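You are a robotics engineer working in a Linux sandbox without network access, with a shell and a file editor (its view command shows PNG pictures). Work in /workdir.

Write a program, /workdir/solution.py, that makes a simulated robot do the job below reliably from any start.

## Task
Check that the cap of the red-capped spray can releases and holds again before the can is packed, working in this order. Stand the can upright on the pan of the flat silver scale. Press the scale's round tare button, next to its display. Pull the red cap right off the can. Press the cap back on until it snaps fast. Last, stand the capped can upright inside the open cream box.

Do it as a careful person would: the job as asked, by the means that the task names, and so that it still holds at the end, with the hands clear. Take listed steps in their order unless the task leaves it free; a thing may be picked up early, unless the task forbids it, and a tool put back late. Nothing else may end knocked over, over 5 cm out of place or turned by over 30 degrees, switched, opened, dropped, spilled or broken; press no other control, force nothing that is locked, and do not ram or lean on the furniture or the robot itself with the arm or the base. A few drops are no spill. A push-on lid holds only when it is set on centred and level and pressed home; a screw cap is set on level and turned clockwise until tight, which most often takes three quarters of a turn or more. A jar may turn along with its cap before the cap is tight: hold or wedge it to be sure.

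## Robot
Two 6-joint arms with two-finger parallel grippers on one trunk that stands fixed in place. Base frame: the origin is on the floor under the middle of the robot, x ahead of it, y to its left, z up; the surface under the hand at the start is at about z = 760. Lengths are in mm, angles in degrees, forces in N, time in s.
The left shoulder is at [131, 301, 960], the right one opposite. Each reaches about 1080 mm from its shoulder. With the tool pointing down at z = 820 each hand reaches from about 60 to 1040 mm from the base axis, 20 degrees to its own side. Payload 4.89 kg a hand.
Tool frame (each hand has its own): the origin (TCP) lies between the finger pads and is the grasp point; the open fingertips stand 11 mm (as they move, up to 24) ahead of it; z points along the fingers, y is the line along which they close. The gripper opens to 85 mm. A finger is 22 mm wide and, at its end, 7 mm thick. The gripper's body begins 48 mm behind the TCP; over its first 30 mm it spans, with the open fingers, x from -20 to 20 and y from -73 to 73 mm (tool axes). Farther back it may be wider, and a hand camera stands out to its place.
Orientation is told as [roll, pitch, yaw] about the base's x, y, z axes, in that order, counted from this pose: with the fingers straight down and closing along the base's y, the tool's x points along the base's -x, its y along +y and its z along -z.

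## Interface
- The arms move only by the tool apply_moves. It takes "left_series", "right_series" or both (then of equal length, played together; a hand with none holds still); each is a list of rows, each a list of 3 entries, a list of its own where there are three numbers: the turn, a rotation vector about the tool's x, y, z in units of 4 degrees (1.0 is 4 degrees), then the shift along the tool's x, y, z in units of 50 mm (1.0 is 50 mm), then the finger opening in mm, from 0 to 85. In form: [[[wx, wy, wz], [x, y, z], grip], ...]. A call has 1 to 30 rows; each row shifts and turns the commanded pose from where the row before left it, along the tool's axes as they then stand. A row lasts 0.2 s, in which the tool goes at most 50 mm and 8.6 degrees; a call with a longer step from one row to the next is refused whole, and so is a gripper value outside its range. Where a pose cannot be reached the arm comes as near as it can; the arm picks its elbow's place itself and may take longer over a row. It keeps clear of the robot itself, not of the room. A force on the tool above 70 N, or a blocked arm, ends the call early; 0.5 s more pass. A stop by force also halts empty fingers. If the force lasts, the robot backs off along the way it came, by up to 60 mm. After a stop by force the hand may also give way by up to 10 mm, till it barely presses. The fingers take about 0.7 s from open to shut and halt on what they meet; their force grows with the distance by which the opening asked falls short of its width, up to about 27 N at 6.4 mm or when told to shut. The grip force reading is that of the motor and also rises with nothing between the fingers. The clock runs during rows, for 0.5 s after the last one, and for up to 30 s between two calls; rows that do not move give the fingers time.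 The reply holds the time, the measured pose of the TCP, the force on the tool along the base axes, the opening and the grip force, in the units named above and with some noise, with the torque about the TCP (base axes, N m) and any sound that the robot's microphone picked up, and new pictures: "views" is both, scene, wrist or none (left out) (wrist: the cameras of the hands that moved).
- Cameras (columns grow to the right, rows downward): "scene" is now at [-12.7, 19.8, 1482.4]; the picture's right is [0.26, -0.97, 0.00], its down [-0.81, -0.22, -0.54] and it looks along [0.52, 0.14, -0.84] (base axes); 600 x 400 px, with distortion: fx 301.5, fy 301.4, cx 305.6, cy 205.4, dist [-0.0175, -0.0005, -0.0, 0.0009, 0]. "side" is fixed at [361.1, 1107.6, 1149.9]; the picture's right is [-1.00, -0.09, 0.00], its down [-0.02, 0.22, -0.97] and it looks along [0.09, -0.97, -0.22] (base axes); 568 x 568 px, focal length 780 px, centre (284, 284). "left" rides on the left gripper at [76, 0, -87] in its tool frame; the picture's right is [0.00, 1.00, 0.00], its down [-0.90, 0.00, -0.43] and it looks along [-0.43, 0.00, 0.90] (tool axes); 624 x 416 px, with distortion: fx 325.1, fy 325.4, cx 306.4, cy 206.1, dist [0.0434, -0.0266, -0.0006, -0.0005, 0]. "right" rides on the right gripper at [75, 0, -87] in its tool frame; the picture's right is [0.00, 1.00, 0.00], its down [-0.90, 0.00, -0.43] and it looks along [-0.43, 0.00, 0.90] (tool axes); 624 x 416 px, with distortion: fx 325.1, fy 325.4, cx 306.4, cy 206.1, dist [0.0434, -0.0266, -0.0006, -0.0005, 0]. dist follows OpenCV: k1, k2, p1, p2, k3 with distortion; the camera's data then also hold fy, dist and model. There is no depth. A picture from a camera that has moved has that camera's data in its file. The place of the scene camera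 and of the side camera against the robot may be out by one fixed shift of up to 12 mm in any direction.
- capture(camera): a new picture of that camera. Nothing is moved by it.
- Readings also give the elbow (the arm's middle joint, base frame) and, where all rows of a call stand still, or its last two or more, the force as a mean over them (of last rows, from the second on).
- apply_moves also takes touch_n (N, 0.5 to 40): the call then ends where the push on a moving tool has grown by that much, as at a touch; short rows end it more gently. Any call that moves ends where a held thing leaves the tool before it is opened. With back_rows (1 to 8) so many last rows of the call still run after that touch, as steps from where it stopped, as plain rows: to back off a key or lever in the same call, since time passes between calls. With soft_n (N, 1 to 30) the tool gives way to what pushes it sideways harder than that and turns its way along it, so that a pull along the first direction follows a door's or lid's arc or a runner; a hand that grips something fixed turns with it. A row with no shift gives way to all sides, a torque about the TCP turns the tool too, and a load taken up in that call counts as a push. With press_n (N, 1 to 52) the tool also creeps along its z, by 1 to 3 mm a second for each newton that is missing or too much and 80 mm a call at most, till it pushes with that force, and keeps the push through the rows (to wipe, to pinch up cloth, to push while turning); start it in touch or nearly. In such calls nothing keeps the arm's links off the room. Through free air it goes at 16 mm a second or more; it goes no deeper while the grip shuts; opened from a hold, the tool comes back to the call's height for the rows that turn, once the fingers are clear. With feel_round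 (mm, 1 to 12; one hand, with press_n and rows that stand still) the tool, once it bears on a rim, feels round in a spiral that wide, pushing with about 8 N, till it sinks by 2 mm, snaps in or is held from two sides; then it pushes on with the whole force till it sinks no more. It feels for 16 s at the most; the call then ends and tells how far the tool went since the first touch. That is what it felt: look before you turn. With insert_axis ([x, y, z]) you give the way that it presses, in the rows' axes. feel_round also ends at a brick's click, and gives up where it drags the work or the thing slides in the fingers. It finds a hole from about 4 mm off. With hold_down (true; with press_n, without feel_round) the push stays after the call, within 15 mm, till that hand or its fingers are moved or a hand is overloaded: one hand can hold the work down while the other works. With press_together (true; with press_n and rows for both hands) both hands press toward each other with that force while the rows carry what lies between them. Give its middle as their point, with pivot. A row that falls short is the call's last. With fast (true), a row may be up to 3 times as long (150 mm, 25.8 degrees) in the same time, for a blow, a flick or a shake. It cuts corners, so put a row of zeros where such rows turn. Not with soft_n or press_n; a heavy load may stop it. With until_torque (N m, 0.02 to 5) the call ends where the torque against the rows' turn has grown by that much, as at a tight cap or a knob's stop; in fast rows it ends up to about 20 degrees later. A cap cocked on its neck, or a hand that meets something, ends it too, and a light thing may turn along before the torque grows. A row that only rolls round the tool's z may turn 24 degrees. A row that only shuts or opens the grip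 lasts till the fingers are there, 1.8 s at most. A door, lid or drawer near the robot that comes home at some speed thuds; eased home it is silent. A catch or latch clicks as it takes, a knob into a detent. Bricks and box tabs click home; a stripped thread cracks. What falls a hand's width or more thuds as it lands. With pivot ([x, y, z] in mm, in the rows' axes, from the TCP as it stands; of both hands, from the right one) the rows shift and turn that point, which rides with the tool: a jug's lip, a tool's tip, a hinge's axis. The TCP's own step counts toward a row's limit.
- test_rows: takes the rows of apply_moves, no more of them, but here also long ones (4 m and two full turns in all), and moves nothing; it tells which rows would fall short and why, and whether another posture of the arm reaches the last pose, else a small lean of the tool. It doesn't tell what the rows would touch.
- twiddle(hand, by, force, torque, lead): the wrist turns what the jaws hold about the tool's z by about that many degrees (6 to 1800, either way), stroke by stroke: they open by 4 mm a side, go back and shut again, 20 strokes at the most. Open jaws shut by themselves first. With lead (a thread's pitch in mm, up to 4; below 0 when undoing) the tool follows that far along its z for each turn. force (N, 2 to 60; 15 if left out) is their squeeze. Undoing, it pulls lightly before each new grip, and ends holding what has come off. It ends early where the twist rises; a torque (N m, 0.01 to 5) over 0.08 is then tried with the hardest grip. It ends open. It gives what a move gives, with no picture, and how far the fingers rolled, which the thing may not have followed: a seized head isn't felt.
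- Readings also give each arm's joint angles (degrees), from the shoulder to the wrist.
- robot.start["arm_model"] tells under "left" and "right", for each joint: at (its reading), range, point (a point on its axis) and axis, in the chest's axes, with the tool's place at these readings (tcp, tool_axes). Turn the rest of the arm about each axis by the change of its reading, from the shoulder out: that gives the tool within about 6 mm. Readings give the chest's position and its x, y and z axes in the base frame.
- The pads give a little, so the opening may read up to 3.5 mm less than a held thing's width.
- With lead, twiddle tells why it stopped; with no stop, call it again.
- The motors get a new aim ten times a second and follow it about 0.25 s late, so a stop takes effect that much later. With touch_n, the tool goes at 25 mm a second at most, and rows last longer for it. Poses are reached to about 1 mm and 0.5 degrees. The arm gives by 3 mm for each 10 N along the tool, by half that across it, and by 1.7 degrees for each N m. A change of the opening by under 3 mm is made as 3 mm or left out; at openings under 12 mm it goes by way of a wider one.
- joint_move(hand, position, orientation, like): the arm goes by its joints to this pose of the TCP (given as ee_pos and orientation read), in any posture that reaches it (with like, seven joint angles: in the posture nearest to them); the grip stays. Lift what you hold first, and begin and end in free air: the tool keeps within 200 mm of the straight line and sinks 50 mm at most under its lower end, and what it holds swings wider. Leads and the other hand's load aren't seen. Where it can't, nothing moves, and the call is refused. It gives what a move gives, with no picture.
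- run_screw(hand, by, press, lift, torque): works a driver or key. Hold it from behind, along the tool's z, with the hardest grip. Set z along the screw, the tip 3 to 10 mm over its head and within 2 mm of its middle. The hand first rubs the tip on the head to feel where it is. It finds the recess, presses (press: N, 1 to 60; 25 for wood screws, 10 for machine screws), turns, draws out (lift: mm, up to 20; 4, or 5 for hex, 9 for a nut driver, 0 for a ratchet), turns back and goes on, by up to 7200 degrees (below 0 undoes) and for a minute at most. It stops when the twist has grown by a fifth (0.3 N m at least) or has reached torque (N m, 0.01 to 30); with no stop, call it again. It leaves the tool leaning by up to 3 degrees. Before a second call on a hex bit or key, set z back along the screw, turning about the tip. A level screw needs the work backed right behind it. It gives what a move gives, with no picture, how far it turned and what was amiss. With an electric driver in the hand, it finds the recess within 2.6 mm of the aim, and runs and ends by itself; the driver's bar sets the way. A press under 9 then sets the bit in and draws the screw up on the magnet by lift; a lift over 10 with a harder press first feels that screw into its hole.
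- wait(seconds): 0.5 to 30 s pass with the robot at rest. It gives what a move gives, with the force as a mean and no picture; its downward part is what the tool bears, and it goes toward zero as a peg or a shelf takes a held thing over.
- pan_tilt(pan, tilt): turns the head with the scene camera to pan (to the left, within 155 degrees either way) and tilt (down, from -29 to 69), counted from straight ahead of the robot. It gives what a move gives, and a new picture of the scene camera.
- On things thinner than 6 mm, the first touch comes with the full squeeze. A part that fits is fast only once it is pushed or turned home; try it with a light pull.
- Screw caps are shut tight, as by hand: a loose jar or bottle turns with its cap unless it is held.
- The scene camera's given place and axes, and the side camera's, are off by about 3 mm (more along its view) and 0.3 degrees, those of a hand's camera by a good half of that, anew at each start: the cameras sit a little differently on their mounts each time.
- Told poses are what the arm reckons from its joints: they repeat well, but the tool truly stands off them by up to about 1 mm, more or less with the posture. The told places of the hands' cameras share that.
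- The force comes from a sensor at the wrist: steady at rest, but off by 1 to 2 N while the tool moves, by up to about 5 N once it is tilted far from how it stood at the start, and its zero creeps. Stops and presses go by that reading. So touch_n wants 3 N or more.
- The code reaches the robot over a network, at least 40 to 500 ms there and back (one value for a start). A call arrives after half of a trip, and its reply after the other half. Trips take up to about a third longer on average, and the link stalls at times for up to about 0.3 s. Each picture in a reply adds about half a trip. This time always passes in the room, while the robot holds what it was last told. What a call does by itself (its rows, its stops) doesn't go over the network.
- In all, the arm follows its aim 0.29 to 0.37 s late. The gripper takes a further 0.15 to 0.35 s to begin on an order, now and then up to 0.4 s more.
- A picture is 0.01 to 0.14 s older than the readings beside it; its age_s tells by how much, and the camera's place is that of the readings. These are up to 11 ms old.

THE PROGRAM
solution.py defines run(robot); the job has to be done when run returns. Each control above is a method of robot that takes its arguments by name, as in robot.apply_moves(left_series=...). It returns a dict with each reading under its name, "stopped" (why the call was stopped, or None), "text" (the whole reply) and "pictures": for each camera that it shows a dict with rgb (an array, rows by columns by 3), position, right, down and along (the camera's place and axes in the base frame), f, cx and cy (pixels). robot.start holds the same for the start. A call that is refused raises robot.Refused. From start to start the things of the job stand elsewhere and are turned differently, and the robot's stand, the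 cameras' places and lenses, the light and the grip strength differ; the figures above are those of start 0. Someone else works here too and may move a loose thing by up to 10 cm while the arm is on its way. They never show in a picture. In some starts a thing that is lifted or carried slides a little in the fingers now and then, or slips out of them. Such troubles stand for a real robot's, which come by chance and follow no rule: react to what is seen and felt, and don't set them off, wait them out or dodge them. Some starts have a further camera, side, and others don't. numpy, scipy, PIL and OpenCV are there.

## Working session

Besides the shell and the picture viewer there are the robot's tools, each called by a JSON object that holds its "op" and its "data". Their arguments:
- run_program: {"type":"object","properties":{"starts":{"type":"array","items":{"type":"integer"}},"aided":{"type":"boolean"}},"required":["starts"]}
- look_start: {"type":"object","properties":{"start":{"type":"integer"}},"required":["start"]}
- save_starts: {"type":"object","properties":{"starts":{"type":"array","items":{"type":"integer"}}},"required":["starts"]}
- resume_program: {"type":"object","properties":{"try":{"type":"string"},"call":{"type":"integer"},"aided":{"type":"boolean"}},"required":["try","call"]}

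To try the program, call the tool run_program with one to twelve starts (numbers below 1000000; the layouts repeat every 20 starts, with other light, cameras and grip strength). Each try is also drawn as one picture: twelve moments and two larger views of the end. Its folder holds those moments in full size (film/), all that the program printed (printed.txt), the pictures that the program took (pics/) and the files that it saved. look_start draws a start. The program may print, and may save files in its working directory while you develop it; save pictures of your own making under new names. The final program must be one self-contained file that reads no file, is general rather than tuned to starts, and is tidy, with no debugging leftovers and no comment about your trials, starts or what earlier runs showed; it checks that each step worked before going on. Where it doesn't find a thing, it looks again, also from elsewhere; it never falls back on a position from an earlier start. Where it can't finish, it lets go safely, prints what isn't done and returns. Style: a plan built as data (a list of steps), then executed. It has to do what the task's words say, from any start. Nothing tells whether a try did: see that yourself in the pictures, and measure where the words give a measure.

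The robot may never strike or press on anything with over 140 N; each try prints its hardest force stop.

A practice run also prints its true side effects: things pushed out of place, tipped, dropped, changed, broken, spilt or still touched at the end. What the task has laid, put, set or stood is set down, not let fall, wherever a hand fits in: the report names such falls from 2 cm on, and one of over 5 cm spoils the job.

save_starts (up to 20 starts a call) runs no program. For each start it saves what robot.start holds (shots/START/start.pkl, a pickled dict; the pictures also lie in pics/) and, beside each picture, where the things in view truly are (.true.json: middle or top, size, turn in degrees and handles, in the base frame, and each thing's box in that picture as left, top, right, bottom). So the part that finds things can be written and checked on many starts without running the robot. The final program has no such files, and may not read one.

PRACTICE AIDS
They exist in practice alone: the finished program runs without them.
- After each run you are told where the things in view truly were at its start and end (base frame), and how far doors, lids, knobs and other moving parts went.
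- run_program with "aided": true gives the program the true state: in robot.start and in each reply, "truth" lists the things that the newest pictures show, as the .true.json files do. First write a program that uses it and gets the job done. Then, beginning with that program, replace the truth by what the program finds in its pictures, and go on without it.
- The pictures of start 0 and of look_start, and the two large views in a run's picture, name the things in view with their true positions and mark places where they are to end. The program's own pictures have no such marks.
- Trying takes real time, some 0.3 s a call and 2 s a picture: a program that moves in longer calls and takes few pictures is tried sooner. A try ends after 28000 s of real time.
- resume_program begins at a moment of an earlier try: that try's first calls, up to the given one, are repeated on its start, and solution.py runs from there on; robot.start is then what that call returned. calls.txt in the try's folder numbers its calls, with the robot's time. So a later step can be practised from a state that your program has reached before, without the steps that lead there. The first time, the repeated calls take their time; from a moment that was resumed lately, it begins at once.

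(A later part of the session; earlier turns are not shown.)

```bash
cd /workdir && ls -la . src runs && cat src/00_head.py src/10_view.py src/20_flat.py
```

```text
.:
total 96
drwxr-xr-x  8 agent agent 4096 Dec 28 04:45 .
drwxr-xr-x 22 root  root  4096 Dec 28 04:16 ..
-rw-r--r--  1 agent agent 2124 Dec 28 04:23 base.py
-rw-r--r--  1 agent agent  805 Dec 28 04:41 calib.py
-rw-r--r--  1 agent agent 1142 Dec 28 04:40 dev.py
-rw-r--r--  1 agent agent 3143 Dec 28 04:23 exp1.py
-rw-r--r--  1 agent agent 6334 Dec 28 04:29 exp2.py
-rw-r--r--  1 agent agent 1259 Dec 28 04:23 kin.py
-rw-r--r--  1 agent agent  150 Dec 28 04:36 logs.py
-rw-r--r--  1 agent agent  308 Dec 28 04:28 m.py
-rw-r--r--  1 agent agent  649 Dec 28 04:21 mont.py
drwxr-xr-x  2 agent agent 4096 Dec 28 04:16 pics
drwxr-xr-x  9 agent agent 4096 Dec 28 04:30 runs
drwxr-xr-x 22 agent agent 4096 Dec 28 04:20 shots
-rw-r--r--  1 agent agent 6334 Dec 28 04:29 solution.py
drwxr-xr-x  2 agent agent 4096 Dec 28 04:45 src
drwxr-xr-x  3 agent agent 4096 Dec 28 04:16 start0
-rw-r--r--  1 agent agent  431 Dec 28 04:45 t_btn.py
-rw-r--r--  1 agent agent  968 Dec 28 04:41 t_can.py
-rw-r--r--  1 agent agent 1082 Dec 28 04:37 t_flat.py
-rw-r--r--  1 agent agent  324 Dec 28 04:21 truth.py
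drwxr-xr-x  2 agent agent 4096 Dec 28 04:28 v

runs:
total 36
drwxr-xr-x 9 agent agent 4096 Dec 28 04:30 .
drwxr-xr-x 8 agent agent 4096 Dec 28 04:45 ..
drwxr-xr-x 4 agent agent 4096 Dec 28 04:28 002_start7
drwxr-xr-x 4 agent agent 4096 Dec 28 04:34 003_start0
drwxr-xr-x 4 agent agent 4096 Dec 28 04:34 003_start1
drwxr-xr-x 4 agent agent 4096 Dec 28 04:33 003_start2
drwxr-xr-x 4 agent agent 4096 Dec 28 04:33 003_start3
drwxr-xr-x 4 agent agent 4096 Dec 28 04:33 003_start4
drwxr-xr-x 4 agent agent 4096 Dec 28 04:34 003_start5

src:
total 48
drwxr-xr-x 2 agent agent 4096 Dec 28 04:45 .
drwxr-xr-x 8 agent agent 4096 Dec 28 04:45 ..
-rw-r--r-- 1 agent agent 2615 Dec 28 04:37 00_head.py
-rw-r--r-- 1 agent agent 2170 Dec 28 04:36 10_view.py
-rw-r--r-- 1 agent agent 5994 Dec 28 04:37 20_flat.py
-rw-r--r-- 1 agent agent 1796 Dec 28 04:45 25_panel.py
-rw-r--r-- 1 agent agent 9481 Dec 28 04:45 30_can.py
-rw-r--r-- 1 agent agent 6046 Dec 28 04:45 40_hand.py
"""Weigh, tare, uncap, recap and pack a spray can with a two-armed robot.

The left hand stands the can on the scale, presses the tare button and holds the can's body.
The right hand pulls the cap off, presses it home again and stands the can in the box.
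Lengths are in mm, angles in degrees and forces in N; places are in the robot's base frame.
"""
from collections import namedtuple

import cv2
import numpy as np
from scipy.optimize import least_squares, minimize
from scipy.spatial.transform import Rotation

# The things of the job.
TABLE_Z = 760.0
CAN_RADIUS, CAN_HEIGHT, CAP_HEIGHT = 33.0, 176.0, 46.0
PAN_Z, BOX_FLOOR_Z, RIM_Z = TABLE_Z + 18, TABLE_Z + 3, TABLE_Z + 177
Outline = namedtuple("Outline", "length width corner z")
SCALE = Outline(219.0, 169.0, 19.0, PAN_Z)
BOX = Outline(276.0, 197.0, 37.0, RIM_Z - 2)
BOX_FLOOR = (217.0, 142.0)
PAN_AT, DISPLAY_AT, BUTTON_AT = (18.0, 0.0), (-85.5, 0.0), (-85.5, -55.0)
BUTTON_RADIUS, BUTTON_Z = 9.0, PAN_Z + 3

UP = np.array([0.0, 0.0, 1.0])


# ---------------------------------------------------------------- geometry

def turn(axes, degrees):
    return Rotation.from_euler(axes, degrees, degrees=True).as_matrix()


def heading(degrees):
    return np.array([np.cos(np.radians(degrees)), np.sin(np.radians(degrees)), 0.0])


def bearing(vector):
    return float(np.degrees(np.arctan2(vector[1], vector[0])))


def wrap(degrees, period=360.0):
    return (degrees + period / 2) % period - period / 2


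def at(point, z):
    return np.array([point[0], point[1], z], float)


def flat_distance(a, b):
    return float(np.hypot(a[0] - b[0], a[1] - b[1]))


class Flat(namedtuple("Flat", "x y yaw shape score")):
    """A level rounded rectangle: the scale's plate or the box's rim."""

    @property
    def middle(self):
        return np.array([self.x, self.y, self.shape.z])

    def point(self, local):
        local = np.asarray(local, float)
        return (self.middle + local[..., :1] * heading(self.yaw)
                + local[..., 1:2] * heading(self.yaw + 90))

    def local(self, point):
        offset = np.asarray(point, float)[..., :2] - (self.x, self.y)
        return offset @ turn("z", self.yaw)[:2, :2]

    def gap(self, point):
        """Level distance of points from the outline, below zero inside it."""
        core = np.array(self.shape[:2]) / 2 - self.shape.corner
        beyond = np.abs(self.local(point)) - core
        return (np.linalg.norm(np.maximum(beyond, 0), axis=-1)
                + np.minimum(beyond.max(axis=-1), 0) - self.shape.corner)


# ---------------------------------------------------------------- seeing

class View:
    """A picture together with the geometry of the camera that took it."""

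    def __init__(self, picture):
        self.rgb = np.ascontiguousarray(picture["rgb"], dtype=np.uint8)
        self.origin = np.array(picture["position"], float)
        self.axes = np.array([picture[k] for k in ("right", "down", "along")], float)
        self.focal = np.array([picture["f"], picture.get("fy", picture["f"])], float)
        self.centre = np.array([picture["cx"], picture["cy"]], float)
        self.dist = np.array(picture.get("dist", np.zeros(5)), float)
        self.size = np.array(self.rgb.shape[1::-1])

    def project(self, points):
        """Pixels of base-frame points; what lies behind the camera lands far outside."""
        local = (np.asarray(points, float) - self.origin) @ self.axes.T
        depth = np.maximum(local[..., 2], 1.0)
        x, y = local[..., 0] / depth, local[..., 1] / depth
        k1, k2, p1, p2, k3 = self.dist
        r2 = np.minimum(x * x + y * y, 2.5)
        gain = 1 + r2 * (k1 + r2 * (k2 + r2 * k3))
        x, y = np.clip(x, -8, 8), np.clip(y, -8, 8)
        u = x * gain + 2 * p1 * x * y + p2 * (r2 + 2 * x * x)
        v = y * gain + 2 * p2 * x * y + p1 * (r2 + 2 * y * y)
        return np.stack([u, v], -1) * self.focal + self.centre - 0.5

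    def at_height(self, pixel, z):
        """The point at height z that is seen at this pixel."""
        plain = (np.asarray(pixel, float) + 0.5 - self.centre) / self.focal
        x, y = cv2.undistortPoints(plain.reshape(1, 1, 2), np.eye(3), self.dist).ravel()
        ray = np.array([x, y, 1.0]) @ self.axes
        return self.origin + ray * (z - self.origin[2]) / min(ray[2], -1e-3)

    def sees(self, points, margin=2):
        pixels = self.project(points)
        return np.all((pixels >= margin) & (pixels <= self.size - 1 - margin), axis=-1)

    def sample(self, image, points):
        """Values of an image of this view at a two-dimensional array of points."""
        pixels = self.project(points).astype(np.float32)
        return cv2.remap(image, pixels[..., 0], pixels[..., 1], cv2.INTER_LINEAR,
                         borderMode=cv2.BORDER_REPLICATE)


def outline_points(shape, spacing=9.0):
    """Points round a rounded rectangle, in its own frame, and their inward normals."""
    half = np.array(shape[:2]) / 2 - shape.corner
    points, normals = [], []
    for side in range(4):
        out, along = heading(90 * side)[:2], heading(90 * side + 90)[:2]
        depth, reach = half[side % 2], half[1 - side % 2]
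        for s in np.linspace(-reach, reach, int(2 * reach / spacing) + 1):
            points.append(out * (depth + shape.corner) + along * s)
            normals.append(-out)
        for angle in (22.5, 45.0, 67.5):
            radial = heading(90 * side + angle)[:2]
            points.append(out * depth + along * reach + radial * shape.corner)
            normals.append(-radial)
    return np.array(points), np.array(normals)


def brightness(view):
    """Logarithmic brightness with the worktop's specks taken out."""
    grey = cv2.GaussianBlur(view.rgb[..., :2].mean(axis=2).astype(np.float32), (0, 0), 0.6)
    grey = cv2.morphologyEx(grey, cv2.MORPH_OPEN, np.ones((3, 3), np.uint8))
    return np.log(grey + 25)


def outline_candidates(view, bright, shape, near, reach, count, cell=3.0):
    """The best places and turns of a light outline on a darker ground, seen from straight above."""
    pad = int(np.hypot(shape.length, shape.width) / 2 / cell) + 2
    span = np.arange(-int(reach / cell) - pad, int(reach / cell) + pad + 1) * cell
    grid = np.stack(np.broadcast_arrays(near[0] + span[None], near[1] + span[:, None], shape.z), -1)
    plan = cv2.GaussianBlur(view.sample(bright, grid), (0, 0), 1.3)
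    slope = np.stack(np.gradient(plan)[::-1])
    size = np.hypot(*slope) + 1e-6
    slope *= np.tanh(size / 0.08) / size * view.sees(grid, 4)
    points, normals = outline_points(shape)
    inner = len(span) - 2 * pad
    best, best_yaw = np.full((inner, inner), -1.0), np.zeros((inner, inner))
    for yaw in range(0, 180, 3):
        spin = turn("z", yaw)[:2, :2].T
        total = np.zeros((inner, inner), np.float32)
        for (i, j), normal in zip(np.rint(points @ spin / cell).astype(int) + pad,
                                  (normals @ spin).astype(np.float32)):
            window = slope[:, j:j + inner, i:i + inner]
            total += normal[0] * window[0] + normal[1] * window[1]
        best_yaw[total > best] = yaw
        best = np.maximum(best, total)
    found = []
    for _ in range(count):
        j, i = np.unravel_index(best.argmax(), best.shape)
        found.append(Flat(*grid[j + pad, i + pad, :2], best_yaw[j, i], shape, 0.0))
        best[max(j - 6, 0):j + 7, max(i - 6, 0):i + 7] = -2
    return found


def fit_outline(view, bright, flat):
    """Settle an outline on the picture's edges; its score is the share of it that lies on one."""
    points, normals = outline_points(flat.shape, 5.0)
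    pixel = np.linalg.norm(flat.middle - view.origin) / view.focal[0]
    for reach in (10.0, 5.0, 3.0):
        steps = np.arange(-reach - pixel, reach + pixel + 0.01, 0.25)
        across = points[:, None] + steps[:, None] * normals[:, None]
        rise = (view.sample(bright, flat.point(across + 1.2 * pixel * normals[:, None]))
                - view.sample(bright, flat.point(across - 1.2 * pixel * normals[:, None])))
        peak = rise.argmax(axis=1)
        edge = ((rise.max(axis=1) > 0.1) & (peak > 0) & (peak < len(steps) - 1)
                & view.sees(flat.point(points), 5))
        if edge.sum() < 20:
            return flat._replace(score=0.0)
        seen = flat.point(across[np.arange(len(points)), peak])[edge]
        fit = least_squares(lambda p: Flat(*p, flat.shape, 0).gap(seen), flat[:3],
                            loss="cauchy", f_scale=pixel)
        flat = Flat(*fit.x, flat.shape, np.sum(np.abs(fit.fun) < 1.5 + pixel) / len(points))
    return flat


def patch(view, image, flat, centre, half, cell=0.5):
    """An upright cut-out of the scale's plate; rows run along its x, columns along its y."""
    x, y = (np.arange(-h, h + 0.01, cell) + c for h, c in zip(half, centre))
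    return view.sample(image, flat.point(np.stack(np.meshgrid(x, y, indexing="ij"), -1)))


def panel_contrast(view, scale):
    """How much the places of the display and the button stand out from the plain plate."""
    colour = np.log(view.rgb.astype(np.float32) + 25)

    def mean(x, y, half):
        return patch(view, colour, scale, (x, y), half, 1.0).reshape(-1, 3).mean(axis=0)

    if not view.sees(scale.point([DISPLAY_AT, BUTTON_AT])).all():
        return 0.0
    green = (mean(*DISPLAY_AT, (9, 27)) - mean(DISPLAY_AT[0] + 21, 0, (4, 27))) @ (-0.5, 1, -0.5)
    dark = (mean(BUTTON_AT[0] + 19, BUTTON_AT[1], (4, 6)) - mean(*BUTTON_AT, (6, 6))).mean()
    return float(np.clip(green / 0.08, 0, 1) + np.clip(dark / 0.5, 0, 1))


def find_scale(view, near, reach, least=0.55):
    """The scale, with its x pointing away from the display, or None."""
    bright = brightness(view)
    found = []
    for guess in outline_candidates(view, bright, SCALE, near, reach, 4):
        flat = fit_outline(view, bright, guess)
        for scale in (flat, flat._replace(yaw=flat.yaw - 180)):
            panel = panel_contrast(view, scale)
            if scale.score >= least and panel > 0.5:
                found.append((scale.score + 0.3 * panel, scale))
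    return max(found, key=lambda f: f[0])[1] if found else None


def find_box(view, near, reach, least=0.5):
    """The box's rim, or None."""
    bright = brightness(view)
    found = []
    for guess in outline_candidates(view, bright, BOX, near, reach, 4):
        box = fit_outline(view, bright, guess)
        points, normals = outline_points(BOX)
        rim = box.point(points + 5 * normals)
        rim = rim[view.sees(rim)]
        if box.score >= least and len(rim):
            red, green, blue = np.median(view.sample(view.rgb, rim[None])[0], axis=0)
            if green > 70 and blue < 1.25 * red:
                found.append(box)
    return max(found, key=lambda b: b.score) if found else None
```

```bash
cd /workdir && cat src/25_panel.py src/30_can.py src/40_hand.py
```

```text
def find_button(view, scale):
    """The middle of the tare button: a dark disc on the plate near where it is due. Or None."""
    cell, half = 0.5, 26.0
    grey = np.log(view.rgb.mean(axis=2).astype(np.float32) + 25)
    top = scale._replace(shape=SCALE._replace(z=BUTTON_Z - 1))
    cut = cv2.GaussianBlur(patch(view, grey, top, BUTTON_AT, (half, half), cell), (0, 0), 1.0)
    pad = int((BUTTON_RADIUS + 3) / cell)
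    inner = len(cut) - 2 * pad

    def ring(radius):
        shifts = np.rint([heading(a)[:2] * radius / cell for a in range(0, 360, 15)]).astype(int) + pad
        return np.array([cut[i:i + inner, j:j + inner] for i, j in shifts])

    step = ring(BUTTON_RADIUS + 1.5) - ring(BUTTON_RADIUS - 1.5)
    score = np.tanh(step / 0.3).mean(axis=0) + 0.1 * step.mean(axis=0)
    index = np.unravel_index(score.argmax(), score.shape)
    if np.mean(step[:, index[0], index[1]] > 0.05) < 0.6:
        return None
    return at(top.point(BUTTON_AT + (np.array(index) + pad) * cell - half), BUTTON_Z)


def shows_zero(view, scale, button):
    """Whether the display holds the short '0 g' rather than a weight; None if it can't be read."""
    middle = scale.local(button) - BUTTON_AT + DISPLAY_AT
    if not view.sees(scale.point(middle + np.array([(0, -28), (0, 28)]))).all():
        return None
    cut = patch(view, view.rgb[..., 1].astype(np.float32), scale, middle, (8, 27))
    cut = cv2.GaussianBlur(cut, (0, 0), 0.8)
    ink = np.percentile(cv2.morphologyEx(cut, cv2.MORPH_BLACKHAT, np.ones((11, 11))), 90, axis=0)
    offset = np.abs(np.linspace(-27, 27, len(ink)))
    centre = np.percentile(ink[offset < 15], 70)
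    if centre < 10:
        return None
    ends = ink[(offset > 19) & (offset < 25)].reshape(2, -1).mean(axis=1)
    return bool(ends.max() < 0.3 * centre)


class Can(namedtuple("Can", "cap axis")):
    """A pose of the can or of its cap alone: the cap's middle and the way from foot to top."""

    def along(self, height):
        """The point on the axis at this height over the can's foot."""
        return self.cap + (height - CAP_MIDDLE) * self.axis

    @property
    def foot(self):
        return self.along(0.0)

    @property
    def tilt(self):
        return float(np.degrees(np.arccos(np.clip(self.axis[2], -1, 1))))


CAP_RIM, CAP_MIDDLE, CAP_TOP = CAN_HEIGHT - CAP_HEIGHT, CAN_HEIGHT - CAP_HEIGHT / 2, CAN_HEIGHT - 2.5
CAP_RADII = (32.2, 31.5)
# Bands round the can's body: heights over the foot, what is seen there, and its weight.
BODY_BANDS = ((3.0, 12.0, "red", 0.3), (12.0, 54.0, "painted", 0.1), (54.0, 126.0, "white", 0.2))


class Colours:
    """What a picture tells about where the can's red and white bands are."""

    def __init__(self, view):
        self.view = view
        rgb = cv2.GaussianBlur(view.rgb.astype(np.float32), (0, 0), 0.7)
        r, g, b = np.moveaxis(rgb, 2, 0)
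        excess = r - np.maximum(g, b) - np.maximum(g - b, 0)
        block = np.ones((5, 5), np.uint8)
        sure = (excess > 18) & (excess > 0.14 * (r + 30))
        share = excess / np.maximum(cv2.dilate(excess, block), 18)
        self.red = np.clip(2.5 * share - 0.7, 0, 1) * cv2.dilate(sure.astype(np.uint8), block)
        self.strong = (excess > 25) & (excess > 0.3 * (r + 30))
        grey = cv2.medianBlur(view.rgb[..., 1].copy(), 5).astype(np.float32)
        ground = np.percentile(grey, 35)
        light = np.clip((grey - 1.15 * ground) / (0.6 * ground + 10), 0, 1)
        weights = {"red": self.red, "painted": np.maximum(light, self.red), "white": light - self.red}
        self.sums = {name: np.cumsum(np.pad(w, 1), axis=1, dtype=np.float32)
                     for name, w in weights.items()}

    def blobs(self, least=25):
        """Middles and areas of the red patches, the largest first."""
        mask = cv2.morphologyEx(self.strong.astype(np.uint8), cv2.MORPH_OPEN, np.ones((3, 3)))
        hulls = [cv2.moments(cv2.convexHull(c)) for c in
                 cv2.findContours(mask, cv2.RETR_EXTERNAL, cv2.CHAIN_APPROX_SIMPLE)[0]]
        hulls = sorted((m for m in hulls if m["m00"] >= least), key=lambda m: -m["m00"])
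        return [(np.array([m["m10"], m["m01"]]) / m["m00"], m["m00"]) for m in hulls]

    def enclosed(self, name, loops):
        """The summed weight and the area in the picture inside each closed loop of points."""
        pixels = self.view.project(loops)
        after = np.roll(pixels, -1, axis=1)
        middle, rise = (pixels + after) / 2, (after - pixels)[..., 1]
        sums = cv2.remap(self.sums[name], (middle[..., 0] + 0.5).astype(np.float32),
                         (middle[..., 1] + 1).astype(np.float32), cv2.INTER_LINEAR,
                         borderMode=cv2.BORDER_REPLICATE)
        area = (middle[..., 0] * rise).sum(axis=1)
        return (sums * rise).sum(axis=1) * np.sign(area), np.abs(area)

    def agreement(self, caps, axes, whole, fine=32):
        """For each pose: the red pixels and all pixels within the cap, and the body's match (0 to 1)."""
        sight = self.view.origin - caps
        height = (sight * axes).sum(axis=1)
        side = sight - height[:, None] * axes + 1e-6
        distance = np.linalg.norm(side, axis=1)
        front = side / distance[:, None]
        beside = np.cross(axes, front)

        def surface(angles, heights, radii):
            ring = (np.cos(angles)[..., None] * front[:, None]
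                    + np.sin(angles)[..., None] * beside[:, None])
            return (caps[:, None] + radii[:, None] * ring
                    + (heights - CAP_MIDDLE)[:, None] * axes[:, None])

        rim = np.linspace(-1, 1, fine, endpoint=False)
        edge = np.linspace(0, 1, fine // 2, endpoint=False)
        sweep = np.r_[rim, np.ones_like(edge), -rim, -np.ones_like(edge)]
        rise = np.r_[np.zeros_like(rim), edge, np.ones_like(rim), 1 - edge]

        def band(name, heights, radii):
            level = np.polyval(np.polyfit(heights, radii, 1), height + CAP_MIDDLE)
            limit = np.arccos(np.clip(level / distance, -1, 1))[:, None]
            return self.enclosed(name, surface(limit * sweep, np.interp(rise, (0, 1), heights),
                                               np.interp(rise, (0, 1), radii)))

        def end(level, radius):
            ones = np.ones(2 * fine)
            circle = np.linspace(0, 2 * np.pi, 2 * fine, endpoint=False) + np.zeros((len(caps), 1))
            return np.array(self.enclosed("red", surface(circle, level * ones, radius * ones)))

        cap = np.array(band("red", (CAP_RIM, CAP_TOP), CAP_RADII))
        cap += (height + CAP_MIDDLE > CAP_TOP) * end(CAP_TOP, CAP_RADII[1])
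        body = np.zeros(len(caps))
        if whole:
            for low, high, name, weight in BODY_BANDS:
                total, area = band(name, (low, high), (CAN_RADIUS, CAN_RADIUS))
                body += weight / 0.6 * total / (area + cap[1] * (high - low) / 2500 + 1e-6)
        else:
            cap += (height + CAP_MIDDLE < CAP_RIM) * end(CAP_RIM, CAP_RADII[0])
        return cap[0], cap[1], body


    def cap_area(self, point):
        """About how many pixels the cap covers at this place."""
        offset = point - self.view.origin
        distance = np.linalg.norm(offset)
        slant = max(offset @ self.view.axes[2] / distance, 0.4)
        return 4200.0 * (self.view.focal[0] / distance) ** 2 / slant ** 3

    def quality(self, can, whole=True):
        """How fully and exactly the cap's outline holds a red patch, and the body's match."""
        caps = np.array([can.cap, can.cap + 0.15 * (self.view.origin - can.cap)])
        red, area, body = self.agreement(caps, np.array([can.axis, can.axis]), whole)
        spill = (red[1] - red[0]) / max(area[1] - area[0], 1.0)
        return float(red[0] / max(area[0], 1.0) - spill), float(body[0])


def sphere(count):
    k = np.arange(count) + 0.5
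    z = 1 - 2 * k / count
    angle = k * np.pi * (3 - np.sqrt(5))
    return np.stack([np.sqrt(1 - z * z) * np.cos(angle), np.sqrt(1 - z * z) * np.sin(angle), z], 1)


def match(looks, caps, axes, whole, anchor, fine=32):
    """The mean agreement of poses with several pictures; the anchor sets the cap's size in each."""
    total = 0.0
    for look in looks:
        red, area, body = look.agreement(caps, axes, whole, fine)
        total += (2 * red - area) / look.cap_area(anchor) + 0.5 * body
    return total / len(looks)


def refine_can(looks, can, whole=True, free="xyzab", spread=8.0):
    """Improve a pose by a shrinking random search over shifts (x, y, z) and tilts (a, b)."""
    rng = np.random.default_rng(0)
    across = np.linalg.svd(can.axis[None])[2][1:]
    scales = np.array([name in free for name in "xyzab"]) * (1, 1, 1, 0.012, 0.012)
    mean, root = np.zeros(5), np.diag(scales * spread)

    def poses(p):
        axes = can.axis + p[:, 3:] @ across
        return can.cap + p[:, :3], axes / np.linalg.norm(axes, axis=1, keepdims=True)

    for _ in range(6 + 2 * len(free)):
        tries = mean + rng.standard_normal((30 * len(free), 5)) @ root
        best = tries[np.argsort(-match(looks, *poses(tries), whole, can.cap))[:5 * len(free)]]
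        root = np.linalg.qr(np.r_[(best - mean) / np.sqrt(len(best)) * 0.9, root * 0.35], mode="r")
        mean = best.mean(axis=0)
    caps, axes = poses(mean[None])
    return Can(caps[0], axes[0])


def depth_below_cap(axes, whole=True):
    """How far the lowest point of the can, or of its cap alone, lies under the cap's middle."""
    ends = np.array([0.0 if whole else CAP_RIM, CAN_HEIGHT]) - CAP_MIDDLE
    return (CAN_RADIUS * np.sqrt(np.maximum(1 - axes[..., 2] ** 2, 0))
            - (axes[..., 2:] * ends).min(axis=-1))


def in_work_area(point, margin=0.0):
    return 170 - margin < point[0] < 800 + margin and abs(point[1]) < 650 + margin


def find_can(looks, whole=True, near=None, reach=np.inf):
    """The best pose of a can that rests on something, from the first picture's red patches."""
    view = looks[0].view
    axes = np.r_[[UP], [heading(a) for a in range(0, 360, 8)], sphere(400)]
    axes = axes[axes[:, 2] > (-0.3 if whole else -1)]
    heights = depth_below_cap(axes, whole)
    usual = 0.05 * ((axes[:, 2] == 1) | (axes[:, 2] == 0))
    guesses = []
    for pixel, _ in looks[0].blobs()[:4]:
        low = view.at_height(pixel, TABLE_Z)
        rising = view.at_height(pixel, TABLE_Z + 1) - low
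        middle = low + 90 * rising
        if not in_work_area(middle, 150) or (near is not None and flat_distance(middle, near) > reach):
            continue
        for support in (TABLE_Z, PAN_Z):
            caps = low + (support - TABLE_Z + heights)[:, None] * rising
            scores = match(looks, caps, axes, whole, middle, 12) + usual
            for group in (axes[:, 2] == 1, axes[:, 2] == 0, usual == 0):
                k = np.where(group, scores, -np.inf).argmax()
                guesses.append((scores[k], Can(caps[k], axes[k])))
    if not guesses:
        return None
    guesses.sort(key=lambda guess: -guess[0])
    fits = [refine_can(looks, guess, whole) for _, guess in guesses[:5]]
    scores = match(looks, np.array([f.cap for f in fits]), np.array([f.axis for f in fits]),
                   whole, fits[0].cap)
    scores += [0.03 * (f.tilt < 6 or abs(f.tilt - 90) < 8) for f in fits]
    return fits[scores.argmax()]


# ---------------------------------------------------------------- moving

OPEN, SHUT = 85.0, 0.0
ROW_TIME, MOST_ROWS = 0.2, 30
WRIST_RANGE = 172.0
FINGERS_DOWN = np.diag([-1.0, 1.0, -1.0])


class Trouble(Exception):
    """Something has not gone as planned."""


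def tool_axes(yaw, lean):
    """Fingers down, tipped by lean toward the heading yaw; the camera rides on the far side."""
    return turn("z", yaw) @ turn("y", -lean) @ FINGERS_DOWN


class Link:
    """The robot and its latest readings."""

    def __init__(self, robot):
        self.robot = robot
        self.reading = dict(robot.start)
        self.sounds = ""

    def call(self, control, **arguments):
        try:
            reply = getattr(self.robot, control)(**arguments)
        except self.robot.Refused as refusal:
            raise Trouble(f"{control} was refused: {refusal}") from None
        self.reading.update(reply)
        self.sounds += " ".join(line for line in reply["text"].splitlines() if line.startswith("heard"))
        return reply

    def picture(self, camera):
        return View(self.call("capture", camera=camera)["pictures"][camera])

    def heard(self, sound):
        return sound in self.sounds

    def listen(self):
        self.sounds = ""


class Hand:
    """One arm. Its fingers always close along a level line, so a pose is a place, a yaw and a lean."""

    def __init__(self, link, name):
        self.link, self.name = link, name
        self.side = 1 if name == "left" else -1
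        joints = np.array(link.reading["arm_model"][name]["point"]) + link.reading["chest position"]
        self.base = joints[0]
        self.wrist_offset = float(np.linalg.norm(joints[5] - joints[4]))
        self.opening = OPEN
        self.take_measured_pose()

    def read(self, key):
        return np.array(self.link.reading[f"{self.name}_{key}"], float)

    @property
    def place(self):
        return self.read("ee_pos")

    @property
    def axes(self):
        return turn("xyz", self.read("orientation")) @ FINGERS_DOWN

    @property
    def force(self):
        return self.read("ft_force")

    @property
    def holding(self):
        """Whether the fingers are shut on something as wide as the can."""
        return self.opening == SHUT and abs(self.read("finger_gap") - 2 * CAN_RADIUS + 1) < 4.5

    def take_measured_pose(self):
        self.aim, self.aim_axes = self.place, self.axes
        self.yaw = bearing(self.aim_axes[:, 1]) - 90
        fingers = self.aim_axes[:, 2]
        self.lean = float(np.degrees(np.arctan2(fingers @ heading(self.yaw), -fingers[2])))

    def arm_heading(self, place):
        """The way that the arm points with its hand at this place: the middle of the wrist's range."""
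        distance = max(flat_distance(place, self.base), self.wrist_offset)
        return bearing(place - self.base) + self.side * np.degrees(np.arcsin(self.wrist_offset / distance))

    def reachable_yaw(self, yaw, place):
        middle = self.arm_heading(place)
        return middle + np.clip(wrap(yaw - middle), -WRIST_RANGE, WRIST_RANGE)

    def move(self, place=None, yaw=None, lean=None, opening=None, speed=220.0, spin=38.0,
             touch=None, rest=0, pushing=False):
        """Go straight to a pose at this speed (mm/s) and spin (degrees/s).

        With touch, stop where the force has grown by that much, and tell whether it did.
        """
        start, start_lean = self.aim, self.lean
        start_yaw = self.arm_heading(start) + wrap(self.yaw - self.arm_heading(start))
        place = start if place is None else np.array(place, float)
        yaw = start_yaw if yaw is None else self.reachable_yaw(yaw, place)
        lean = start_lean if lean is None else lean
        loaded = self.holding and opening is None
        self.opening = self.opening if opening is None else opening
        seconds = max(np.linalg.norm(place - start) / speed,
                      np.hypot(yaw - start_yaw, lean - start_lean) / spin, ROW_TIME)
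        eased = loaded and not touch
        shares = np.linspace(0, 1, int(np.ceil(seconds / ROW_TIME * (1.25 if eased else 1))) + 1)[1:]
        if eased:
            shares -= np.sin(2 * np.pi * shares) / (8 * np.pi)
        poses = [(start + s * (place - start),
                  tool_axes(start_yaw + s * (yaw - start_yaw), start_lean + s * (lean - start_lean)))
                 for s in np.r_[shares, np.ones(rest)]]
        rows = []
        for point, axes in poses:
            twist = Rotation.from_matrix(self.aim_axes.T @ axes).as_rotvec(degrees=True)
            rows.append([(twist / 4).tolist(), ((point - self.aim) @ self.aim_axes / 50).tolist(),
                         self.opening])
            self.aim, self.aim_axes = point, axes
        self.yaw, self.lean = yaw, lean
        options = {"touch_n": touch} if touch else {}
        stop = None
        try:
            while rows and not stop:
                options[f"{self.name}_series"], rows = rows[:MOST_ROWS], rows[MOST_ROWS:]
                stop = self.link.call("apply_moves", **options)["stopped"]
        except Trouble:
            self.take_measured_pose()
            raise
        if stop:
            self.take_measured_pose()
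        if loaded and (not self.holding or "left the tool" in (stop or "")):
            raise Trouble(f"the {self.name} hand lost what it held")
        if stop and not touch:
            raise Trouble(f"the {self.name} arm was stopped")
        if not stop and not pushing and np.linalg.norm(self.place - self.aim) > 8:
            self.take_measured_pose()
            raise Trouble(f"the {self.name} hand fell short of its aim")
        return bool(stop)

    def shift(self, by, **options):
        return self.move(self.aim + by, **options)

    def set_fingers(self, opening):
        self.move(opening=opening)

    def picture(self):
        return self.link.picture(self.name)

    def weight(self):
        """The steady downward force on the tool."""
        self.link.call("wait", seconds=0.6)
        return -self.force[2]
```

```bash
cd /workdir && cat exp2.py dev.py truth.py logs.py m.py mont.py kin.py
```

```text
import numpy as np, cv2, pickle
from scipy.spatial.transform import Rotation
DOWN = np.diag([-1.0, 1.0, -1.0])
UP = np.array([0.0,0.0,1.0])
def rot(axis, deg):
    return Rotation.from_euler(axis, deg, degrees=True).as_matrix()
def leaning(az, lean):
    return rot("z", az) @ rot("y", -lean) @ DOWN
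LOG=[]
T={}
class Rig:
    def __init__(self, robot):
        self.robot = robot
        self.last = robot.start
        self.grip = {h: 85.0 for h in ("left","right")}
        self.cmd = {h:(self.pos(h),self.axes(h)) for h in ("left","right")}
        self.note("start")
    def pos(self, h): return np.array(self.last[h+"_ee_pos"], float)
    def axes(self, h): return rot("xyz", self.last[h+"_orientation"]) @ DOWN
    def note(self,tag):
        r=self.last
        t=r.get("truth") or []
        if isinstance(t,dict): t=t["things"]
        for x in t: T[x["name"]+("/top" if "top" in x else "")]=x
        if r.get("pictures"):
            LOG.append((tag,r["pictures"],dict(T),{k:v for k,v in r.items() if k not in("pictures","truth","text","arm_model")}))
    def show(self, h, tag=""):
        self.note(tag)
        r=self.last
        extra=[l for l in r["text"].split("\n") if l.startswith("heard")]
        c=T.get("penetrating oil can",{}); l=T.get("lid",{}); b=T.get("A-marked box",{})
        print(tag, h[0], "t%.1f"%r["clock"], r[h+"_ee_pos"], "F",r[h+"_ft_force"], "gap",r[h+"_finger_gap"], r[h+"_grasp_force"], (r["stopped"] or "")[:90], *extra, "| can",c.get("centre"),c.get("tilt"),"lid",l.get("centre"),l.get("tilt"),"box",b.get("centre",[0])[:2],b.get("yaw"))
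    def move(self, h, pos=None, axes=None, grip=None, step=45, turn=8, tag="", still=0, **kw):
        if grip is not None: self.grip[h]=grip
        p0,R0=self.cmd[h]
        pos = p0 if pos is None else np.asarray(pos,float)
        axes = R0 if axes is None else axes
        w = Rotation.from_matrix(R0.T @ axes).as_rotvec()
        n = int(max(1, np.ceil(np.linalg.norm(pos-p0)/step), np.ceil(np.degrees(np.linalg.norm(w))/turn)))
        rows=[]; R=R0
        for k in range(n):
            rows.append([(np.degrees(w)/n/4).tolist(), (R.T@(pos-p0)/n/50).tolist(), self.grip[h]])
            R = R @ Rotation.from_rotvec(w/n).as_matrix()
        rows+=[[[0,0,0],[0,0,0],self.grip[h]]]*still
        for k in range(0,len(rows),30):
            self.last=self.robot.apply_moves(**{h+"_series":rows[k:k+30]}, **kw)
            if self.last["stopped"]: break
        self.cmd[h]=(self.pos(h),self.axes(h)) if self.last["stopped"] else (pos,axes)
        self.show(h,tag)
        return self.last
    def cap(self, c, tag=""):
        self.last=self.robot.capture(camera=c); self.note(tag)
def P(n):
    x=T[n]; return np.array(x.get("top",x.get("centre")),float)
def run(robot):
    try: job(robot)
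    finally: pickle.dump(LOG,open("log.pkl","wb"))
def job(robot):
    g=Rig(robot); CAN="penetrating oil can"
    pan=P("kitchen scale pan/top"); btn=P("kitchen scale tare button"); box=P("A-marked box")
    g.move("right",[box[0]+20,box[1],1200],leaning(0,0),views="wrist",tag="look box")
    g.move("right",[450,-520,1150],leaning(0,0))
    g.move("left",[pan[0]+10,pan[1],1020],leaning(0,0),views="both",tag="look scale")
    R=leaning(-20,0)
    can=P(CAN)
    g.move("left",[can[0],can[1],1060],R,views="wrist",tag="look can")
    can=P(CAN)
    g.move("left",[can[0],can[1],980],R,views="wrist",tag="look can2")
    can=P(CAN)
    g.move("left",[can[0],can[1],980],R)
    g.move("left",[can[0],can[1],908],R,step=25,tag="down")
    g.move("left",grip=0,tag="shut")
    g.move("left",[can[0],can[1],950],R,step=20,tag="lift",still=3,views="wrist")
    g.move("left",[pan[0],pan[1],950],leaning(0,0),step=30,tag="carry",still=3,views="wrist")
    g.move("left",[pan[0],pan[1],915],step=4,tag="touch",touch_n=4)
    g.move("left",grip=85,tag="open")
    g.move("left",[pan[0],pan[1],1020],tag="placed",views="wrist")
    g.move("left",[btn[0],btn[1],1020],grip=0)
    g.move("left",[btn[0],btn[1],850],tag="over btn",views="wrist")
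    g.move("left",[btn[0],btn[1],815])
    g.move("left",[btn[0],btn[1],795],step=3,tag="press",touch_n=8)
    g.move("left",[btn[0],btn[1],850],tag="after btn",views="wrist")
    g.last=robot.wait(seconds=1.5); g.cap("left","after btn2")
    g.move("left",[btn[0],btn[1],1020],grip=85,tag="up")
    S=rot("z",-105)@rot("y",-85)@np.diag([1.,-1,-1])
    d=S[:,2]
    can=P(CAN)
    hold=np.array([can[0],can[1],860])
    g.move("left",hold-d*130+UP*140,S)
    g.move("left",hold-d*130,S,tag="side",views="wrist")
    g.move("left",hold,S,step=25)
    g.move("left",grip=0,tag="shut",still=3)
    az=np.degrees(np.arctan2(pan[1]+420,pan[0]-60)); Q=leaning(az,12)
    g.move("right",[can[0],can[1],1030],Q,tag="over cap",views="wrist")
    g.move("right",[can[0],can[1],930],Q,step=25,tag="down")
    g.move("right",grip=0,tag="shut",still=3,views="wrist"); g.cap("left","seam0")
    for k in range(10):
        r=g.move("right",g.cmd["right"][0]+UP*3,tag="pull",still=2)
        if "pop" in r["text"]: break
    g.move("right",[can[0],can[1],995],step=15,tag="off",still=2,views="wrist"); g.cap("left","bare")
    g.move("right",[can[0],can[1],942],step=15,tag="back",still=2); g.cap("left","near")
    g.move("right",[can[0],can[1],930],step=4,tag="on",still=2); g.cap("left","on")
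    for k in range(12):
        r=g.move("right",g.cmd["right"][0]-UP*3,tag="push",still=2)
        if "snap" in r["text"] or r["right_ft_force"][2]>50: break
    g.move("right",[can[0],can[1],930],step=4,tag="relax",still=2); g.cap("left","seam1")
    g.move("left",grip=85); g.move("left",hold-d*130,step=30,tag="side2",views="wrist")
    g.move("right",[can[0],can[1],950],step=10,tag="lift",still=3,views="wrist")
    box=P("A-marked box"); yaw=T["A-marked box"]["yaw"]
    mid=np.array([(can[0]+box[0])/2,can[1]-100,1125])
    g.move("right",mid,step=30,tag="raise",still=2)
    az2=(yaw+90+90)%180-90
    g.move("right",[box[0],box[1],1125],leaning(az2,12),step=30,tag="over box",still=3,views="both")
    box=P("A-marked box")
    g.move("right",[box[0],box[1],1125])
    g.move("right",[box[0],box[1],945],step=30,tag="in box",still=2,views="wrist")
    g.move("right",[box[0],box[1],905],step=4,tag="touch",touch_n=4)
    g.move("right",grip=85,tag="open")
    g.move("right",[box[0],box[1],1100],tag="packed",views="both")
import glob,sys
import numpy as np, cv2
from scipy.spatial.transform import Rotation
from scipy.optimize import least_squares, minimize
from logs import *
from truth import *
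np.set_printoptions(precision=1,suppress=True,linewidth=160)
for f in sorted(glob.glob('/workdir/src/*.py')): exec(compile(open(f).read(),f,'exec'))
def draw_can(v,c,im=None,col=(0,255,0),k=1):
    im=v.rgb[:,:,::-1].copy() if im is None else im
    e=np.linalg.svd(c.axis[None])[2][1:]; a=np.linspace(0,2*np.pi,40)
    for h in (0,130,CAP_TOP):
        p=v.project(c.along(h)+CAN_RADIUS*(np.cos(a)[:,None]*e[0]+np.sin(a)[:,None]*e[1]))
        cv2.polylines(im,[np.rint(((p+0.5)*k-0.5)*8).astype(np.int32)],False,col,1,cv2.LINE_AA,3)
    return im
def crop_can(v,cs,half=70,k=3,extra=None):
    im=cv2.resize(v.rgb[:,:,::-1] if extra is None else extra,None,fx=k,fy=k,interpolation=cv2.INTER_CUBIC)
    for c,col in zip(cs,((0,255,0),(255,128,0))):
        if c is not None: draw_can(v,c,im,col,k)
    u=(v.project(cs[0].along(120))*k).astype(int); h=half*k
    im=cv2.copyMakeBorder(im,h,h,h,h,0); u=np.clip(u,0,v.size*k)
    return im[u[1]:u[1]+2*h,u[0]:u[0]+2*h]
import json,glob,pickle
def things(i):
    d={}
    for f in sorted(glob.glob(f'shots/{i}/pics/*.true.json')):
        for t in json.load(open(f))['things']:
            k=t['name']+('/top' if 'top' in t else '')
            d.setdefault(k,t)
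    return d
def start(i): return pickle.load(open(f'shots/{i}/start.pkl','rb'))
import pickle,glob
from mont import *
def log(run): return pickle.load(open(f'runs/{run}/log.pkl','rb'))
def bgr(p): return p['rgb'][:,:,::-1].copy()
import sys,glob,os
from mont import *
# usage: m.py rundir cols width names...
d=sys.argv[1]; cols=int(sys.argv[2]); w=int(sys.argv[3])
fs=[]
for n in sys.argv[4:]: fs+=sorted(glob.glob(f'{d}/pics/{n}*.png'))
mont([cv2.imread(f) for f in fs],cols,'v/m.png',w=w,labels=[os.path.basename(f)[:-4] for f in fs])
import cv2, numpy as np
def mont(ims, cols, path, w=None, labels=None):
    out=[]
    for i,im in enumerate(ims):
        if w: im=cv2.resize(im,(w,int(im.shape[0]*w/im.shape[1])),interpolation=cv2.INTER_AREA if w<im.shape[1] else cv2.INTER_CUBIC)
        im=im.copy()
        if labels: cv2.putText(im,str(labels[i]),(4,18),0,0.6,(0,255,255),2)
        out.append(im)
    H=max(o.shape[0] for o in out); W=max(o.shape[1] for o in out)
    rows=(len(out)+cols-1)//cols
    M=np.zeros((rows*H,cols*W,3),np.uint8)
    for i,o in enumerate(out):
        M[(i//cols)*H:(i//cols)*H+o.shape[0],(i%cols)*W:(i%cols)*W+o.shape[1]]=o
    cv2.imwrite(path,M)
import numpy as np
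from scipy.spatial.transform import Rotation as Rot
from scipy.optimize import least_squares
R0=np.diag([-1.,1,-1])
def fk(m,q,chest=(0,0,960)):
    R=np.eye(3); t=np.zeros(3); pts=[]
    for a,p,ax,qq in zip(m['at'],m['point'],m['axis'],q):
        p=np.array(p); pts.append(R@p+t+chest)
        Rj=Rot.from_rotvec(np.array(ax)*np.radians(qq-a)).as_matrix()
        t=R@(p-Rj@p)+t; R=R@Rj
    return R@np.array(m['tcp'])+t+chest, R@np.array(m['tool_axes']).T, np.array(pts)
def ik(m,p,R,q0):
    idx=[0,1,3,4,5,6]
    def full(x):
        q=np.zeros(7); q[idx]=x; return q
    def f(x):
        pp,RR,_=fk(m,full(x))
        return np.r_[pp-p,300*Rot.from_matrix(RR@R.T).as_rotvec()]
    r=least_squares(f,np.array(q0)[idx])
    return full(r.x),np.linalg.norm(r.fun)
def tool(az,lean):
    """tool leaning by lean degrees from straight down toward azimuth az; camera (x) on the side it leans to (up)"""
    return Rot.from_euler('z',az,degrees=True).as_matrix()@Rot.from_euler('y',-lean,degrees=True).as_matrix()@np.diag([1.,-1,-1])
def path(m,p0,R0_,p1,R1,q,n=12):
    rv=Rot.from_matrix(R1@R0_.T).as_rotvec()
    for k in range(1,n+1):
        s=k/n
        q,e=ik(m,p0+(p1-p0)*s,Rot.from_rotvec(rv*s).as_matrix()@R0_,q)
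    return q,e
```

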